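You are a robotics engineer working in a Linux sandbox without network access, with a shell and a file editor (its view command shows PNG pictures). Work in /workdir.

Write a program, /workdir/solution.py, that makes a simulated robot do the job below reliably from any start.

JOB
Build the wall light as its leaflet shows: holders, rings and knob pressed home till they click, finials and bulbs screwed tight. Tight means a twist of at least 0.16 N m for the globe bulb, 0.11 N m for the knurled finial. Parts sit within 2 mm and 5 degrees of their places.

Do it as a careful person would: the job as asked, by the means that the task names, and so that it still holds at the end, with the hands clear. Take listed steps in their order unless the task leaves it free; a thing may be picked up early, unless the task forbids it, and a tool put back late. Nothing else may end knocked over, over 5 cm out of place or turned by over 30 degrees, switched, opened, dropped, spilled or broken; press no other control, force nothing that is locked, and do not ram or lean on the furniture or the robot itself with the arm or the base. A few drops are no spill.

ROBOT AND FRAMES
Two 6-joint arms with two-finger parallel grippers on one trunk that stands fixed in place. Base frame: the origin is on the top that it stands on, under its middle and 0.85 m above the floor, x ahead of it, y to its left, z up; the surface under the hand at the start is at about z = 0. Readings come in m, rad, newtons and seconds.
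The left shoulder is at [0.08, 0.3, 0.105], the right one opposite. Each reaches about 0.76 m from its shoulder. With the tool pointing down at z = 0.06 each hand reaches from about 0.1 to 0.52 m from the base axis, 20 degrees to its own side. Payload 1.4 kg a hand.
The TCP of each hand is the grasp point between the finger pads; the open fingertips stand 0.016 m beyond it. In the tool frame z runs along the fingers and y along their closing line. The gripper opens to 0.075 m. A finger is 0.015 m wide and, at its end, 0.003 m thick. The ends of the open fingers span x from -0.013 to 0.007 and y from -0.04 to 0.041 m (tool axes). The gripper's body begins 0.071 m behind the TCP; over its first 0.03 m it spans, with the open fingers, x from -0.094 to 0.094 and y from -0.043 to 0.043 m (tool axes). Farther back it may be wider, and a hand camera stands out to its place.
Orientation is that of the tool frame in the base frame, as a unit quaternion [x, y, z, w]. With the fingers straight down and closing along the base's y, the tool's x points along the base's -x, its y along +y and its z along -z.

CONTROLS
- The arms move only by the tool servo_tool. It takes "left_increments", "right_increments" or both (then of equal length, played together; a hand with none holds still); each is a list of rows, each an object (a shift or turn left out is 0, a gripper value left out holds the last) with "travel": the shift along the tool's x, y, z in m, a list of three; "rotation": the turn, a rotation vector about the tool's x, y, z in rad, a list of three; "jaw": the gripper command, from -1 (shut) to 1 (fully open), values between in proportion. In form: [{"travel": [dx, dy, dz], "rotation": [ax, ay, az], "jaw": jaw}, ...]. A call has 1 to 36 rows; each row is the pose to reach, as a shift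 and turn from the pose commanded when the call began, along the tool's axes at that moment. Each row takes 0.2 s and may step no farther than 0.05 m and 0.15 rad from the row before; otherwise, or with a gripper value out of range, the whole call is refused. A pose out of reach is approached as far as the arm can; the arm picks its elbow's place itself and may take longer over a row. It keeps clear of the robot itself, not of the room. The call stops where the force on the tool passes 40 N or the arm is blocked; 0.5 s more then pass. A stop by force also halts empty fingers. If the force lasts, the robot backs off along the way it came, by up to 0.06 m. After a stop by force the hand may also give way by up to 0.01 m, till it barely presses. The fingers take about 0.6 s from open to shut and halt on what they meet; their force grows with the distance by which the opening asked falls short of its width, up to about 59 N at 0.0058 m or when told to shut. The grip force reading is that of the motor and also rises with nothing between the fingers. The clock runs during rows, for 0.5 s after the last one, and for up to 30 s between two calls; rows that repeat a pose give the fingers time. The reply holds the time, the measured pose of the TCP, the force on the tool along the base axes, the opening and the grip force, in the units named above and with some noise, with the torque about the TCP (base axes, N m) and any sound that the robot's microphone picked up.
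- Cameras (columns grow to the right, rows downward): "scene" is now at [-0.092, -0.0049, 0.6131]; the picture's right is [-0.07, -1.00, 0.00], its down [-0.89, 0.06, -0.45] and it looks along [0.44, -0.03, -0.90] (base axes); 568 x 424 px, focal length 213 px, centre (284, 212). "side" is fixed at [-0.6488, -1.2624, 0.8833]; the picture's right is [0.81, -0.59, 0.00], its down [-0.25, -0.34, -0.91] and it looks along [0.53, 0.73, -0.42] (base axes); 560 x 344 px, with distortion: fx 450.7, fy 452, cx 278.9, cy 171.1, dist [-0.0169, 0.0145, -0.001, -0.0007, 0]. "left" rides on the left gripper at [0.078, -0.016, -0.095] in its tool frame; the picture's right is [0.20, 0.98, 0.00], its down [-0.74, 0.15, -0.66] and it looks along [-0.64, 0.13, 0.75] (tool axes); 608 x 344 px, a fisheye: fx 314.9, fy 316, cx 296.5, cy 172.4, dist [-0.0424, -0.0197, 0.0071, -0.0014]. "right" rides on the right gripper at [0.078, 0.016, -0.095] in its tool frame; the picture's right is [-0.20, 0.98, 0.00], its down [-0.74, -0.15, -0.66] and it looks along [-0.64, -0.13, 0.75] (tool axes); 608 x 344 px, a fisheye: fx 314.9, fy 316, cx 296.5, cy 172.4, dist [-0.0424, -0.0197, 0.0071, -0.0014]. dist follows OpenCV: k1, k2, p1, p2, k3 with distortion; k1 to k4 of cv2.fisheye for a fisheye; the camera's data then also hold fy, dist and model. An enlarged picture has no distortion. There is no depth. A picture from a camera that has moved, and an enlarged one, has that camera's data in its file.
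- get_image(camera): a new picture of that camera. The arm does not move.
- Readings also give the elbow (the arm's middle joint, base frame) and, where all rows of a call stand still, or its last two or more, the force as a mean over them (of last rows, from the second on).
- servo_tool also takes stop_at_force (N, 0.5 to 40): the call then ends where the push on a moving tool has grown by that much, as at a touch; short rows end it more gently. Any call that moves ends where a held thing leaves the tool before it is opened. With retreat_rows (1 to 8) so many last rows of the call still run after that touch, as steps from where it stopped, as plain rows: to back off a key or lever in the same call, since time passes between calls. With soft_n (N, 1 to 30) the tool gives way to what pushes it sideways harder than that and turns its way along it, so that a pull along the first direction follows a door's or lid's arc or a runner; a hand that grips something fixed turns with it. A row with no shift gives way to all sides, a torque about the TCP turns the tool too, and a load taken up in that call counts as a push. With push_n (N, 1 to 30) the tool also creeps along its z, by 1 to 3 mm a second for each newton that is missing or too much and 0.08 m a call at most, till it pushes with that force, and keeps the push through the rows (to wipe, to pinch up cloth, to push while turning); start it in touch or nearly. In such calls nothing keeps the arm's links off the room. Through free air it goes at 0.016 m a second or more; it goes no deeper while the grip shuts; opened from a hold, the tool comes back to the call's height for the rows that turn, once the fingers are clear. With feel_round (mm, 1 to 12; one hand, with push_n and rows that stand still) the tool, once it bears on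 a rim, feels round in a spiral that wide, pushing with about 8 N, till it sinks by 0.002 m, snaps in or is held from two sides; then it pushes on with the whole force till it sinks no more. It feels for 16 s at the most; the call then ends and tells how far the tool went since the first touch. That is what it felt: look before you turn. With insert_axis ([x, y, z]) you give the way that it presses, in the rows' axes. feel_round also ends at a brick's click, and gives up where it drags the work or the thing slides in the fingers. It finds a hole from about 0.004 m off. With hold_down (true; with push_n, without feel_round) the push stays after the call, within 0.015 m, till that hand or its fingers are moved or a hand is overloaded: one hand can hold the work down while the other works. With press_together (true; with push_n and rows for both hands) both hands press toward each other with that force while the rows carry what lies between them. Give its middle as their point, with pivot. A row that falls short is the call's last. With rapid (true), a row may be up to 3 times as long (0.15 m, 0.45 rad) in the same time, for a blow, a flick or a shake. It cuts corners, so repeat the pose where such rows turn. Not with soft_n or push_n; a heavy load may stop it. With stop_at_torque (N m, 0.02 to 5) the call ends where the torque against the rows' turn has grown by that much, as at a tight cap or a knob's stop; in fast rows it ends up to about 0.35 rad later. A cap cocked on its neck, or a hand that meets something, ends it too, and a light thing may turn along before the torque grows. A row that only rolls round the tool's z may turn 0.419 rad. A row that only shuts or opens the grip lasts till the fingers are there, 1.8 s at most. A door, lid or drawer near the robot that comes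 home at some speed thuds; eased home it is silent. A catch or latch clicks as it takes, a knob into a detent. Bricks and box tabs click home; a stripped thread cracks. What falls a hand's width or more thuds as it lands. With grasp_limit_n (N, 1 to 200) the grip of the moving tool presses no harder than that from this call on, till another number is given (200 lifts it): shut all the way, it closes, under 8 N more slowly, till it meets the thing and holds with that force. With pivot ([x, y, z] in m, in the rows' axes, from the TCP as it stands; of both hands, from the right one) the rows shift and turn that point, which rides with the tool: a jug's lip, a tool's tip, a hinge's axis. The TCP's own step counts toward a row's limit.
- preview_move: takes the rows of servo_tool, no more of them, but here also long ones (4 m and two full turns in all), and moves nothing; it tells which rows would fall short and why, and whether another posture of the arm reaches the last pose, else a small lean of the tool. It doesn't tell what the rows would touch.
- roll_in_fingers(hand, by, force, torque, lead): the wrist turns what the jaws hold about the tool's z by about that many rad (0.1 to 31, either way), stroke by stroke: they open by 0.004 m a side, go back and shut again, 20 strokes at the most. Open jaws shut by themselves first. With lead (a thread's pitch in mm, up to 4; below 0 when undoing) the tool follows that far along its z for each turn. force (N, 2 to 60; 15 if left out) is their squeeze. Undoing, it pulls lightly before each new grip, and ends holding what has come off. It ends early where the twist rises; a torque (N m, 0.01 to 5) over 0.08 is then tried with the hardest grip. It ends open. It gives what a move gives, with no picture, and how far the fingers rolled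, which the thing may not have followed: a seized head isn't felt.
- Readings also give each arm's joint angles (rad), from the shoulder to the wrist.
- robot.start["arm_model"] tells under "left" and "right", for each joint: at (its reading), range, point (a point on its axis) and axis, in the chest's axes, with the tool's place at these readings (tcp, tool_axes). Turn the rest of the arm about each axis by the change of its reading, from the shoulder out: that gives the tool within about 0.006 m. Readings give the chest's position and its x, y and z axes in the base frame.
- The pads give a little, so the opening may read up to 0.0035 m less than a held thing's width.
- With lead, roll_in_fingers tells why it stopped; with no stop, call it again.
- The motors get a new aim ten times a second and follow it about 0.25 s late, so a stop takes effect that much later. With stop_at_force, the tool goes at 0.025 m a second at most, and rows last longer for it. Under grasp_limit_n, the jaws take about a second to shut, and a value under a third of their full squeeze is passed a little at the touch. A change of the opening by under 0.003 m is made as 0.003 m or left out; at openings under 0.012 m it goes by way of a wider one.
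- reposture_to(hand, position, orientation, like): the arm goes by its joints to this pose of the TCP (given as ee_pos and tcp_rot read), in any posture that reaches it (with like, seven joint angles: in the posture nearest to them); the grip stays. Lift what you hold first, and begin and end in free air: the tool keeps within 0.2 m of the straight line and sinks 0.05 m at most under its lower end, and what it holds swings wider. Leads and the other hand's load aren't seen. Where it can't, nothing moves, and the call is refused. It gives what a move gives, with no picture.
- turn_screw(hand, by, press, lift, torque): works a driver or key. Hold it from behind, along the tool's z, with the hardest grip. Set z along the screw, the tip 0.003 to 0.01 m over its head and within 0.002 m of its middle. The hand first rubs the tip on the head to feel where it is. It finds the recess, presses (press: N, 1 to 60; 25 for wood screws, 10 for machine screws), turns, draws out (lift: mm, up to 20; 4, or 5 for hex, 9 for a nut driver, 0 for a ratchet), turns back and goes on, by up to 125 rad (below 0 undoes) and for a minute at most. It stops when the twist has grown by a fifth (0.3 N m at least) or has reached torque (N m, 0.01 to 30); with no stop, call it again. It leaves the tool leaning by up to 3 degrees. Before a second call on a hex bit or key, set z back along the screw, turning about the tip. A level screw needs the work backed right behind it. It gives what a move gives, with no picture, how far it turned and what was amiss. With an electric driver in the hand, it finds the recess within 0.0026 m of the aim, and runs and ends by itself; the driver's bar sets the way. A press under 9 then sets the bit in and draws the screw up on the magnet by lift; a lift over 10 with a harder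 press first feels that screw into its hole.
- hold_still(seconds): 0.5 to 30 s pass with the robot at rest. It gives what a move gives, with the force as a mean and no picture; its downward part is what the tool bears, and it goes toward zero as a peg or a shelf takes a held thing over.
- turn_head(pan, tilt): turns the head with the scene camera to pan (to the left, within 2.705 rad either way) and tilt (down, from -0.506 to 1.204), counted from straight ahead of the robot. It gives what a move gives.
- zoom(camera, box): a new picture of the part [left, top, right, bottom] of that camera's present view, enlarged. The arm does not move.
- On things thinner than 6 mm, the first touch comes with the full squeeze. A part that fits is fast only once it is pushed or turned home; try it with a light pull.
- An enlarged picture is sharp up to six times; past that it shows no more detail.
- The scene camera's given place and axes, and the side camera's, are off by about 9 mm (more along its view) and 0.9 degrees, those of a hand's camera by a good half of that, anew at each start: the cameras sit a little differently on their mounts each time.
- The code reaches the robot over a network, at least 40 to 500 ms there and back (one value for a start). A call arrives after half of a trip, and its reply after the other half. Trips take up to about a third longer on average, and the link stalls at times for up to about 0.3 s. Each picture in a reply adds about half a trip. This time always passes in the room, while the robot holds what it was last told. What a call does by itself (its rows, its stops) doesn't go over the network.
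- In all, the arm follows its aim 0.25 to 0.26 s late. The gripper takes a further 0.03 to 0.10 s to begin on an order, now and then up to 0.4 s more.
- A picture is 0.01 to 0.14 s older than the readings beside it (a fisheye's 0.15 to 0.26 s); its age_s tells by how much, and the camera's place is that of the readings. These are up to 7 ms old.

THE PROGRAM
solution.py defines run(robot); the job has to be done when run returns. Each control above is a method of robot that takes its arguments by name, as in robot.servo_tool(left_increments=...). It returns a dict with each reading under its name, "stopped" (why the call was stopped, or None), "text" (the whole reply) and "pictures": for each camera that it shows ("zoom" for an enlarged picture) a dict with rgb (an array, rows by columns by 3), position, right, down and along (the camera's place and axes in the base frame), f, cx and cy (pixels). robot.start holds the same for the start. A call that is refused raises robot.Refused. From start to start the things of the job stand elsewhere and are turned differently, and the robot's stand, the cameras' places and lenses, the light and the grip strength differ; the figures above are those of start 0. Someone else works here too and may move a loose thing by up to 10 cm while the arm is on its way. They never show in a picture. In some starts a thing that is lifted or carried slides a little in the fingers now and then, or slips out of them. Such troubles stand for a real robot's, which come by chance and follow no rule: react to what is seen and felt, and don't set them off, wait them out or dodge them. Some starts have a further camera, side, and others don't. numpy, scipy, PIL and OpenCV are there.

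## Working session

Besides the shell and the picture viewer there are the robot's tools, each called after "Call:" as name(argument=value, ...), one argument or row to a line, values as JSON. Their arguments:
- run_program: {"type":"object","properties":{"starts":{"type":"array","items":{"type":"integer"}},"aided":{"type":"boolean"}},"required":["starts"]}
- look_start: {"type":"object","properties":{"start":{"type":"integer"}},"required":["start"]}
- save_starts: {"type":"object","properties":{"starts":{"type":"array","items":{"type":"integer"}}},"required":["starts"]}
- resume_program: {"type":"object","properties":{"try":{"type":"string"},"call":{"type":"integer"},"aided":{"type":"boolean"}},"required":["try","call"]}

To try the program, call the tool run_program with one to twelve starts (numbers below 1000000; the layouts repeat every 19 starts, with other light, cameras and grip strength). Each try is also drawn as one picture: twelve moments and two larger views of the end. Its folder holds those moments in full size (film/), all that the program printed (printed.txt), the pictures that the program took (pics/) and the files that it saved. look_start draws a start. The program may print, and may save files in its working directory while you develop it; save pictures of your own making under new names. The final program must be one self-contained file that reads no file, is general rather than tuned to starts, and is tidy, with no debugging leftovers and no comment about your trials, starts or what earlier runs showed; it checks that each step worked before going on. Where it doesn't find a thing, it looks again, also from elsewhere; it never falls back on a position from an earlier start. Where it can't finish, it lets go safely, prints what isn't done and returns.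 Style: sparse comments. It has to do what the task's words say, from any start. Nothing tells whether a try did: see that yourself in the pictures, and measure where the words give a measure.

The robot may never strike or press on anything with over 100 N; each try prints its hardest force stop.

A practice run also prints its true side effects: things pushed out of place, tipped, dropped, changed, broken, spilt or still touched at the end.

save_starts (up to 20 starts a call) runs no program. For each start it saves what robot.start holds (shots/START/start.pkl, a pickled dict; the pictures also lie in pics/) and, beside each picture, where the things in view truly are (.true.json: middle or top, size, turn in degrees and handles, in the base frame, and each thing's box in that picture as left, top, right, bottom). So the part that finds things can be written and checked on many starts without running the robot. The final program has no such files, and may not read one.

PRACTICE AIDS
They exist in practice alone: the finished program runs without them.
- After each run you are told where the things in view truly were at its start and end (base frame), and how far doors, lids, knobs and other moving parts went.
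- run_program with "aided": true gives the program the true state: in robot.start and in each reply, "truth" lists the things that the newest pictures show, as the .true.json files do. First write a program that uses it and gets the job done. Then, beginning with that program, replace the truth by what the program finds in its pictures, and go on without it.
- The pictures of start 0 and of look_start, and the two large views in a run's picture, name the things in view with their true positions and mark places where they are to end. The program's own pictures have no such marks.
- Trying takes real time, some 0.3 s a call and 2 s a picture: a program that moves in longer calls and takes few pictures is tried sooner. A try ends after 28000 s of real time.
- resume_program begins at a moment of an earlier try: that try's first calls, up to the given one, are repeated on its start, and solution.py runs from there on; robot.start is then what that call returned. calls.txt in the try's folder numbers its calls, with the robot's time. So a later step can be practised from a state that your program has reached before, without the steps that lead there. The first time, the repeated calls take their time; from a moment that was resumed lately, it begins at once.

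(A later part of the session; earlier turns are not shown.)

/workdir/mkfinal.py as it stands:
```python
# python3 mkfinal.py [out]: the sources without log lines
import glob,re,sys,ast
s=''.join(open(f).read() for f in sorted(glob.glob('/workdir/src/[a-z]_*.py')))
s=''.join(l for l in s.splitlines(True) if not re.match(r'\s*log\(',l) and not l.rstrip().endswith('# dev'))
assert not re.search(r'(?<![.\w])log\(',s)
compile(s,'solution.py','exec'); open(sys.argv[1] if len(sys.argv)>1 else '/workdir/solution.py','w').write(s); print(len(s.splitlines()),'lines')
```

```bash
cd /workdir && cat src/d_arm.py
```

```text
# -------------------------------------------------------------------- arms

class Trouble(Exception):
    pass


def fisheye_pixel(lens, d):
    r = math.hypot(d[0], d[1]) + 1e-9
    a = math.atan2(r, d[2])
    a *= 1 + sum(k * a ** (2 * i + 2) for i, k in enumerate(lens['dist']))
    return vec(lens['f'] * a * d[0] / r + lens['cx'], lens['fy'] * a * d[1] / r + lens['cy'])


class Arm:
    """Moves one arm in true coordinates; its reading errors are learnt with its own camera."""
    PLAY = vec(2.6, 0.7, 0.5, 0.7, 0.8, 1.2) * 1e-3
    DRAG = vec(4, 6, 7.5, 5.5, 5, 5) * 1e-3
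    STIFF = vec(80, 80, 80, 10, 10, 10)
    # joint offsets, sag per N m, the mount's twist and the camera's twist
    USUAL = np.r_[np.zeros(6), 0, 6e-4, 1.5e-3, 4.5e-3, 0.011, 0, 0, 0, -0.004, 0, -0.014, 0, np.zeros(6)]
    DOUBT = np.r_[0.012, 0.012, 0.016, 0.05, 0.035, 0.04, 1e-6, 4e-4, 1.5e-3, 2e-3, 3e-3, 1e-6,
                  0.015, 0.011, 0.005, 0.007, 0.009, 0.01, 0.004, 0.004, 0.006, 0.006, 0.006, 0.004]

    def __init__(self, robot, name):
        self.robot, self.name = robot, name
        self.chain = Chain(robot.start['arm_model'][name], vec(*robot.start['chest position']))
        self.lens = robot.start['pictures'][name]
        self.body = Space([rod(0 * EZ, vec(*robot.start['pictures']['scene']['position']), 0.03), drum(np.eye(4), 0.06, 0, 0.04),
                           *(s for k in (1, -1) for s in mount_solids(shift(*self.chain.base[:2] * (1, k))))])
        self.q, self.slack, self.bias = None, np.zeros(6), np.zeros(6)
        self.held, self.hold, self.gap, self.clicked, self.refused = None, None, 0.075, False, []
        self.note(robot.start)
        self.command = self.chain.fk(self.q)
        self.plain_eye = inv(self.command) @ camera_pose(self.lens)
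        self.forget()

    def forget(self):
        self.sights, self.cov, self.wood = [], np.diag(self.DOUBT ** 2), WOOD
        self.adopt(self.USUAL.copy())

    def adopt(self, x):
        self.x = x
        self.mount = pose(p=self.chain.base) @ twist(x[12:18]) @ pose(p=-self.chain.base)
        self.unmount, self.eye = inv(self.mount), twist(x[18:]) @ self.plain_eye
        self.foot = shift(*apply(self.mount, self.chain.base)[:2])
        self.stand = Space(mount_solids(self.foot))

    def note(self, reply):
        get = lambda key: reply[f'{self.name}_{key}']
        q = self.chain.ik(pose(Rotation.from_quat(get('tcp_rot')).as_matrix(), get('ee_pos')))
        self.moved_to(vec(*get('joint angles'))[self.chain.used] if q is None else q)
        self.opening, self.force, self.torque = get('opening'), vec(*get('ft_force')), vec(*get('ft_torque'))

    def moved_to(self, q):
        if self.q is not None:
            self.slack = np.clip(self.slack + (q - self.q) / (self.PLAY + 0.001), -1, 1)
        self.q = q

    def bent(self, q, slack=0.0):
        return q + self.x[:6] + self.x[6:12] * self.chain.weight(q) - self.PLAY * slack

    def pose_at(self, q, slack=0.0):
        return self.mount @ self.chain.fk(self.bent(q, slack))

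    @property
    def tool(self):
        return self.pose_at(self.q, self.slack)

    def solve(self, T, margin=0.03):
        """The joint readings at which the tool is truly at T, or None."""
        q = self.chain.ik(self.unmount @ T)
        if q is None or self.chain.margin(q - self.x[:6]) < margin - 0.02:
            return None
        q = q - self.x[:6]
        q = q - self.x[6:12] * self.chain.weight(q)
        return q if self.chain.margin(q) >= margin else None

    def sensitivity(self, q, slack=0.0):
        """The camera's pose and its twist, about the origin, for each number of the model."""
        points, axes, T = self.chain.axes(self.bent(q, slack))
        joints = adjoint(self.mount) @ np.c_[np.cross(points, axes), axes].T
        T = self.mount @ T
        return T @ self.eye, np.c_[joints, joints * self.chain.weight(q),
                                   adjoint(self.mount @ pose(p=self.chain.base)), adjoint(T)]

    def learn(self, fit, T=None):
        """Refits the model with one more sight of a thing at T, or of the fingers."""
        floor = vec(4, 4, 4, 30, 20, 15) * 1e-4 if T is not None else vec(4, 2, 5, 20, 20, 20) * 1e-4
        weight = np.linalg.inv(4 * np.linalg.inv(fit.info + np.eye(6)) + np.diag(floor ** 2))
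        self.sights.append((fit.view.q, fit.view.slack, fit.C, T, weight))
        for _ in range(3):
            H, b = np.diag(self.DOUBT ** -2.0), (self.USUAL - self.x) / self.DOUBT ** 2
            for q, slack, C, T, weight in self.sights:
                if T is None:
                    error, A = untwist(self.eye @ C), np.eye(6, 24, 18)
                else:
                    camera, A = self.sensitivity(q, slack)
                    error, A = untwist(inv(T) @ camera @ C), adjoint(inv(T)) @ A
                H, b = H + A.T @ weight @ A, b - A.T @ weight @ error
            self.cov = np.linalg.inv(H)
            self.adopt(self.x + self.cov @ b)

    def look(self, point, radius):
        """An enlarged picture of the ball round point, with the fingers masked."""
        d = apply(inv(self.tool @ self.eye), point)
        centre = np.clip(fisheye_pixel(self.lens, d), (12, 4), (596, 340))
        half = min(max(self.lens['f'] * math.atan(radius / norm(d)), 50), 210)
        size = np.minimum((half, 0.6 * half), np.minimum(centre, vec(608, 344) - centre))
        box = [int(round(v)) for v in np.r_[centre - size, centre + size]]
        view = View(self.robot.zoom(camera=self.name, box=box)['pictures']['zoom'])
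        q = self.chain.ik(view.told @ inv(self.plain_eye))
        if q is not None:
            self.moved_to(q)
        view.q, view.slack, view.wood = self.q, self.slack, self.wood
        view.T, A = self.sensitivity(self.q, self.slack)
        repeat = adjoint(self.tool) * vec(4, 4, 4, 15, 15, 15) * 1e-4
        view.cov = A @ self.cov @ A.T + repeat @ repeat.T
        for corners in finger_hulls(self.opening):
            view.block(apply(view.T @ inv(self.eye), corners))
        return view

    @property
    def empty(self):
        return self.opening < self.held.kind.span(self.hold) - 0.007

    def load(self):
        """Points of what the fingers hold, in the tool's frame, as balls of no size."""
        if self.held:
            return np.c_[apply(self.hold, self.held.kind.rim), np.zeros(len(self.held.kind.rim))]

    def moves(self, poses):
        return np.array([untwist(inv(self.command) @ T) for T in poses])

    def rows(self, moves, **jaw):
        return {self.name + '_increments': [dict(travel=v[:3], rotation=v[3:], **jaw) for v in moves.round(7).tolist()]}

    def allows(self, path, gap):
        """Would the robot's own guard let the arm run through these joint waypoints? It takes the fingers as they stand."""
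        if gap is not None and gap < self.gap:
            self.open(gap)
        poses = self.spaced([q + self.bias for q in path], 0.04)
        moves = self.moves(poses[::-1 - len(poses) // 36][::-1])
        # a preview takes a rotation vector that flips over at half a turn for a whole turn back
        for last, move in zip(moves, moves[1:]):
            if norm((move - last)[3:]) > math.pi:
                move[3:] -= 2 * math.pi * unit(move[3:])
        try:
            return 'would meet' not in self.robot.preview_move(**self.rows(moves))['text']
        except self.robot.Refused:
            return True

    def play(self, poses, gap=None, **options):
        """Plays commanded poses, given as the arm reads them; tells why it stopped, if it did."""
        if gap is not None:
            self.gap = min(max(gap, 0.0), 0.075)
        for first in range(0, len(poses), 36):
            batch, jaw = poses[first:first + 36], {} if gap is None else {'jaw': self.gap / 0.0375 - 1}
            reply = self.robot.servo_tool(**self.rows(self.moves(batch), **jaw), **options)
            self.command = batch[-1]
            self.note(reply)
            self.clicked |= any(sound in reply['text'].lower() for sound in ('snap', 'click'))
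            stopped = reply['stopped'] or ('out of reach' if 'out of reach' in reply['text'] else None)
            if stopped:
                self.relax()
                return stopped
        return None

    def relax(self):
        """Commands the pose that the arm is in."""
        self.command = self.chain.fk(self.q + self.bias)
        try:
            self.note(self.robot.reposture_to(hand=self.name, position=self.command[:3, 3].tolist(), orientation=Rotation
                                              .from_matrix(self.command[:3, :3]).as_quat().tolist()))
        except self.robot.Refused:
            pass

    def spaced(self, path, pace, turn=0.14):
        """Rows along joint waypoints, easing in and out."""
        path = [self.chain.ik(self.command)] + list(path)
        fine = np.array([path[0]] + [a + (b - a) * s for a, b in zip(path, path[1:])
                                     for s in np.linspace(0, 1, 2 + int(abs(b - a).max() / 0.02))[1:]])
        poses = [self.chain.fk(q) for q in fine]
        steps = [max(norm(B[:3, 3] - A[:3, 3]) / pace, norm(rot_of(A, B)) / turn) for A, B in zip(poses, poses[1:])]
        done = np.r_[0, np.cumsum(steps)] + 1e-9 * np.arange(len(poses))
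        widths = [0.5] + [1] * math.ceil(done[-1] - 1.4) + [0.6, 0.3] if done[-1] > 1.4 else [1] * math.ceil(done[-1])
        marks = np.cumsum(widths) / sum(widths) * done[-1]
        return [self.chain.fk([np.interp(m, done, column) for column in fine.T]) for m in marks]

    def follow(self, path, rest=1, **options):
        """Runs through joint waypoints, leading the last one by the joints' drag."""
        last = path[-1] - ([self.q] + path)[-2]
        way = np.where(abs(last) > 0.03, np.sign(last), 0)
        self.slack = np.where(way, way, self.slack)
        rows = self.spaced(path[:-1] + [path[-1] + self.bias + self.DRAG * way], 0.04)
        stopped = self.play(rows + rows[-1:] * rest, **options)
        return stopped or self.arrived(path[-1], way, 0.7)

    def arrived(self, goal, way, gain):
        """Learns the sag from a move through free air, unless something has held the arm back."""
        if abs(goal - self.q).max() > 0.06:
            self.relax()
            return 'held back'
        self.bias = (self.bias + gain * abs(way) * (goal - self.q)).clip(-0.04, 0.04)
        return None

    def glide(self, *poses, pace=0.012, turn=0.14, forces=(), free=True, rest=1, **options):
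        """Moves in straight lines through true poses, leading each joint by its drag; at each it may press with a force."""
        start, at, path, way = self.tool, self.q, [], np.zeros(6)
        for goal, force in itertools.zip_longest(poses, forces):
            count = 1 + int(max(norm(goal[:3, 3] - start[:3, 3]) / 0.008, norm(rot_of(start, goal)) / 0.06))
            for k in range(count):
                want = self.solve(blend(start, goal, (k + 1) / count), 0.0)
                if want is None:
                    return 'out of reach'
                want = want + self.PLAY * self.slack
                want = want + self.PLAY * (np.clip(self.slack + (want - self.q) / 0.001, -1, 1) - self.slack)
                way = np.where(abs(want - at) > 0.0008, np.sign(want - at), 0)
                path.append(want + self.bias + self.DRAG * way)
                at = np.where(way, want, at)
            if force is not None:
                path.append(path[-1] + self.pressing(want, force))
            start = goal
        rows = self.spaced(path, pace, turn)
        stopped = self.play(rows + rows[-1:] * rest, **options)
        return stopped or (self.arrived(want, way, 0.6) if free else None)

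    def pressing(self, q, force):
        """How far beyond q the joints are to be commanded to press with this force."""
        return force @ self.chain.jacobian(q)[:3] / self.STIFF

    def let_up(self):
        """Stops pressing; in two steps, since the readings change as the links unbend."""
        for _ in range(2):
            self.glide(self.tool, free=False)

    def settle(self, T, tolerance, point=0 * EZ, tries=4):
        """Brings a point of the tool to within tolerance, sideways, of where it is at T."""
        for _ in range(tries):
            off = apply(self.tool, point) - apply(T, point)
            if norm(off[:2]) < tolerance and abs(off[2]) < 0.0015 and norm(rot_of(self.tool, T)) < 0.008:
                break
            self.glide(T, rest=0)

    def grip(self, squeeze):
        self.play([self.command] * 2, 0.0, grasp_limit_n=squeeze)

    def open(self, gap):
        if abs(gap - self.gap) > 0.002:
            self.play([self.command], gap)
```

```bash
cd /workdir && python3 mkfinal.py && python3 lint.py solution.py; wc solution.py; grep -n "#" solution.py | cut -c1-170
```

```text
2491 lines
unused top ['run']
unused methods [('Job', 'press'), ('Job', 'screw')]
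unread attrs set()
undefined []
unused local press 2243 ['step']
long lines 14 138
  2491  17133 130913 solution.py
16:# ---------------------------------------------------------------- geometry
115:# -------------------------------------------------------------- kinematics
198:# ------------------------------------------------------------------ vision
579:# ------------------------------------------------------------------- parts
715:# tilts in degrees, and into how many directions each is tried
717:# half sizes and posts (x, y, radius, height) of the tray with the pegs and the tray with the cups
896:# -------------------------------------------------------------------- arms
914:    # joint offsets, sag per N m, the mount's twist and the camera's twist
1038:        # a preview takes a rotation vector that flips over at half a turn for a whole turn back
1147:# --------------------------------------------------------------- clearance
1294:# ------------------------------------------------------------------- bench
1578:# ------------------------------------------------------------------ survey
1744:# ---------------------------------------------------------------- handling
1747:# the elbow's reading under which the arm has little reach to spare
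2150:# ---------------------------------------------------------------- assembly
2152:# a part's places on the board, the heights of its foot there and as it enters, and the lean in degrees to spare
2163:# how far a part has sunk once it is surely over its rim
```

```bash
cd /workdir && sed -n 1,60p solution.py; grep -n '"""' solution.py | cut -c1-190 | head -150
```

```text
"""Builds the three-lamp wall light of the leaflet with a two-armed robot."""
import collections
import contextlib
import copy
import functools
import itertools
import math
import cv2
import numpy as np
from scipy.spatial.transform import Rotation

EX, EY, EZ = np.eye(3)
RAD = math.pi / 180


# ---------------------------------------------------------------- geometry

def vec(*v):
    return np.array(v, float)


def norm(v):
    return math.sqrt(float(np.dot(v, v)))


def unit(v):
    return np.asarray(v, float) / (norm(v) + 1e-12)


def cross(a, b):
    return np.array([a[1] * b[2] - a[2] * b[1], a[2] * b[0] - a[0] * b[2], a[0] * b[1] - a[1] * b[0]])


def rot(v):
    return cv2.Rodrigues(np.asarray(v, float))[0]


def rotvec(R):
    return Rotation.from_matrix(R[:3, :3]).as_rotvec()


def pose(R=None, p=None):
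    T = np.eye(4)
    if R is not None:
        T[:3, :3] = R
    if p is not None:
        T[:3, 3] = p
    return T


def shift(x=0.0, y=0.0, z=0.0):
    return pose(p=(x, y, z))


def spin(angle):
    return pose(rot(EZ * angle))


def inv(T):
    return pose(T[:3, :3].T, -T[:3, :3].T @ T[:3, 3])
1:"""Builds the three-lamp wall light of the leaflet with a two-armed robot."""
76:    """The turn from A to B, in A's axes."""
81:    """Takes a twist in the frame T to the frame that T is given in."""
87:    """The shortest rotation that takes direction a to direction b."""
105:    """A frame at p whose z is the given axis."""
118:    """One arm: waist, three pitch joints, a sideways wrist joint and the roll."""
129:        """Shoulder, elbow, the two wrist points and the tool's pose."""
167:        """A point on each joint's axis, the axes, and the tool's pose."""
175:        """Shift of the TCP and turn of the tool, in the base's axes, for each joint."""
180:        """Roughly the torque of gravity on each joint."""
194:    """Fingers down, the camera looking along yaw; lean tips the fingers that way."""
216:    """A pinhole picture; T is the best guess of the camera's pose."""
228:        """Pixels a metre on the bench top."""
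240:        """The colour of the bench top as this camera shows it."""
248:        """Which pixels have this colour, judged against the wood."""
267:        """The twists by which a thing at T may seem off: its own spread and the camera's."""
277:        """For 16 directions: is there an edge of this cue within slack pixels? At half size."""
312:        """Masks the hull of balls round these points."""
319:        """A copy in which the edges of a known shape are masked."""
339:    """Edges to look for and the solids that may hide them. An edge's cue is the colour mix that rises inwards."""
345:        """It is seen where the normal front faces the eye or the normal back does, but not both."""
355:        """With between, it is a silhouette: the crease of two faces whose normals rise by these angles."""
364:        """With side it counts only on the near (1) or far half, with face only when seen from above (1) or below."""
372:        """The silhouette of a round body with the given (radius, height) profile, from the bottom up."""
437:        """Points, tangents, inward directions and cues of the edges seen from eye."""
462:    """The visible edges of a shape in a picture; C is the shape's pose in the camera's frame."""
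481:        """Offsets along the normals to the likeliest edges, and their contrast."""
499:        """How the edges move along their normals as the shape shifts and turns in its own frame."""
506:    """The likeliest poses near C; spread's columns are the twists by which C may be off."""
546:    """A shape's pose C in the camera's frame, drawn to the picture's edges but held near a guess."""
571:    """The best fit of a shape thought to be at T, or None."""
625:    """The corners of convex pieces that cover the fingers."""
632:    """A round part: z runs up its axis from its foot and drums (r, low, high) bound it. It is taken at the height
633:    grip, where it is width wide, with the fingertips one of the depths beyond that."""
648:        """Its pose on a floor, with its middle over xy."""
656:        """How wide it is between the fingers, where it is at hold in the tool's frame."""
660:        """Twists for a shift, a turn about the vertical and a tilt, all about its middle."""
732:    """Is the part's colour there, and does it end where the part does?"""
746:    """The best edge score of a shape near T, and the picture shift that gives it."""
762:    """A holder has a dark hole in its top, a knob in its foot: 1 if T agrees, -1 if not, 0 if no end is in sight."""
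777:    """Does a bulb's globe hide its neck, so that the view does not tell where it points?"""
782:    """The fit of a part that rests near T, with a score that also counts its colour.
783:    With among, the shapes and poses of what it has fallen on, it may be askew and at another height."""
806:    """Fits of the parts of a kind in a view; floor(xy) is the height they rest on, allowed(xy) where they may be."""
849:    """Poses at which a pattern of (channel, worth, x, y, half x, half y) patches best matches the bench seen from above."""
910:    """Moves one arm in true coordinates; its reading errors are learnt with its own camera."""
965:        """The joint readings at which the tool is truly at T, or None."""
974:        """The camera's pose and its twist, about the origin, for each number of the model."""
982:        """Refits the model with one more sight of a thing at T, or of the fingers."""
999:        """An enlarged picture of the ball round point, with the fingers masked."""
1022:        """Points of what the fingers hold, in the tool's frame, as balls of no size."""
1033:        """Would the robot's own guard let the arm run through these joint waypoints? It takes the fingers as they stand."""
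1048:        """Plays commanded poses, given as the arm reads them; tells why it stopped, if it did."""
1064:        """Commands the pose that the arm is in."""
1073:        """Rows along joint waypoints, easing in and out."""
1085:        """Runs through joint waypoints, leading the last one by the joints' drag."""
1094:        """Learns the sag from a move through free air, unless something has held the arm back."""
1102:        """Moves in straight lines through true poses, leading each joint by its drag; at each it may press with a force."""
1123:        """How far beyond q the joints are to be commanded to press with this force."""
1127:        """Stops pressing; in two steps, since the readings change as the links unbend."""
1132:        """Brings a point of the tool to within tolerance, sideways, of where it is at T."""
1150:    """A rounded box or tube; the gap to it counts weight times, so that floors may be neared."""
1183:    """Solids to keep clear of."""
1195:        """The least gap to any of these balls (x, y, z, radius), up to FAR."""
1211:        """The gap round the arm at q, where its tool is at T, with load's balls (in the tool's frame) in its fingers."""
1234:    """Roughly the room left till the robot's own guard, which goes by the readings, stops the hand."""
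1260:    """Joint waypoints from where the arm is to goal, or None."""
1305:    """A part; place is its pose on the board once it is fitted."""
1344:    """What is known of the bench: the board, the trays and the parts, in the frame that the board anchors."""
1353:        """A picture from the head, enlarged round point."""
1367:        """Blocks out the robot."""
1379:        """Finds the board from the head, and corrects that camera's pose by it."""
1421:        """Finds the board anew from the head; gives how far it has been moved, or None."""
1450:        """Where loose parts are likely to lie; more widens that toward the things beside the trays."""
1466:        """The board's shape with what is fitted to it."""
1482:        """Adds the parts that a view shows on open ground; widely, also the plain ones among the other things."""
1498:        """Adds what looks like a part that has fallen: it may lie askew, and on the board."""
1510:        """Of two parts that claim one place, the better or closer seen stays."""
1537:        """Solids for a zone where other things stand; a part that lies in it has some room round it."""
1546:        """What stands on the bench besides the parts. Appliances stand behind the trays, and other things beside them."""
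1568:        """What this arm has to keep clear of; till the parts are known, that is all that is low."""
1581:    """Gets the arms about, learns their errors and finds the parts."""
1590:        """Takes the arm round what is in its way; False where there is no way, or none onward to the postures then."""
1607:        """Gives this arm its turn; the stops of the other one may have changed its commanded pose."""
1614:        """Goes where the hand's camera sees point over the fingers; a thing there is to show plainly, with one of its ends."""
1637:        """Looks at the board from the postures that tell most about the arm's errors; False where too few looks served."""
1703:        """Looks at the left tray with the hand, since the arm may hide most of it from the head."""
1711:        """Looks the bench over with the head."""
1718:        """Looks round a point with the nearer hand."""
1733:        """Looks for a part ever farther from near; pauses before each look."""
1759:    """The tool's poses in the frame of a part that it holds, with their costs. For a mere move, lean hardly counts and
1760:    a long part may be taken by its ends; to fit a bulb, the camera should see its cap."""
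1774:    """The part's pose turned about its axis in each way that it may be taken, with a cost."""
1785:    """The target, turned about its axis to be as like T as it can."""
1792:    """The posture that is commanded to bring a part to T: beyond q where it is pressed home there."""
1797:    """Picks parts up and sets them down."""
1809:        """The handiest pose of the tool for a part at T, held at G, that is free for a straight rise."""
1845:        """The handiest way for this arm to take a thing, from where it is or from start, straight to a (cost, pose) target."""
1857:        """Poses on clear ground, handy for these arms, in which a thing may stand, or lie with its top toward the last arm."""
1882:        """The handiest way to set a thing down where direct(thing, pose) has a plan for it, or where it can be stood up."""
1900:        """The plan that suits target best, wherever the thing is now; a closer shave where there is no other."""
1911:        """The next move with one of these things: straight to target where that is handy, else to a rest on the way."""
1925:        """Looks at a thing from close by."""
1937:        """Corrects a thing's pose from a close view; tells whether it is about as was thought, None if it is not seen."""
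1956:        """Forgets a thing and shuns its place as a rest; the next search begins there, unless it was a doubtful find."""
1965:        """Is the thing under the hand still as it was? Where it doesn't show from here, the hand looks from elsewhere."""
1972:        """Shuts the fingers on the planned thing; False where it has to be planned anew."""
2016:        """Is the part still in the fingers? One that has slipped out is forgotten."""
2024:        """Measures how the part sits in the fingers."""
2043:        """Brings the held part over target and measures it there, or higher up where it is hidden; gives the stance, or None."""
2066:        """The tool's pose, the nearest to its present one, that puts the held part at target."""
2070:        """Opens the fingers as far as they have room, never so far that they wedge in a shade, and lifts them off."""
2082:        """Sets the held part down in the first of these poses that the arm can reach, else on whatever is below it."""
2103:        """All poses in which the held part might be set down; tipped ones serve where it has turned in the fingers."""
2115:        """The parts of a kind to choose from, fallen ones before all others; looks for one that is missing."""
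2126:        """Makes one move with one of these things; gives the arm that then holds it ready for target, or None."""
2140:    """How a part at hold, in the tool's frame, sits once the fingers have shut on it."""
2172:    """Fits the parts to the board."""
2175:        """The fit of the board round one of its points, or of the holders through the held plate's holes.
2176:        Its level is where that point lies for this arm."""
2195:        """Sights the board; where the held part hides it, first from one side."""
2205:        """Where the held part's foot is, from target."""
2209:        """Brings the held part to T; False where it is lost or the arm can't get there."""
2217:        """Measures the plate and the holders once more, from just over them."""
2223:        """Feels the held part in over its rim, at places up to size aside; gives the place where it went in, or None."""
2244:        """Presses the held part home, harder and harder till it clicks."""
2256:        """Moves the held part between two heights in small circles; the plate swivels as well."""
2266:        """Moves the plate down the holders, pushing it to all sides in turn, so that its skirt finds the box."""
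2276:        """Wiggles the held part down till it rests; where it sticks, it is drawn off again. Gives its place, or None."""
2300:        """How far the hand can turn from tool round the upright through target: forward (clockwise) and back."""
2313:        """Turns the hand between two angles, the part between two heights; gives the stop and the angle reached."""
2321:        """Turns the held part in, stroke by stroke; True where it came tight after its thread's turns."""
2350:        """Sets the held part into its place; gives that place as the arm sees it, or None."""
2374:        """A part's pose in the frame of its place; None where it is not seen there."""
2389:        """Sets the held holder upright in its seat, where it stays as it is left."""
2398:        """Looks for a part in its place, if need be from a second viewpoint; one that is not there counts as fallen."""
2407:        """A loose part that has got into its place, if there is one."""
2413:        """Takes a seated part where it sits; one that is not to be fixed is drawn off and set in anew."""
2425:        """Fits one part; after a mishap it takes the part anew, where it sits or wherever it has got to."""
2454:        """Fits one part; where that fails, it clears the hands, takes stock and tries once more."""
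```

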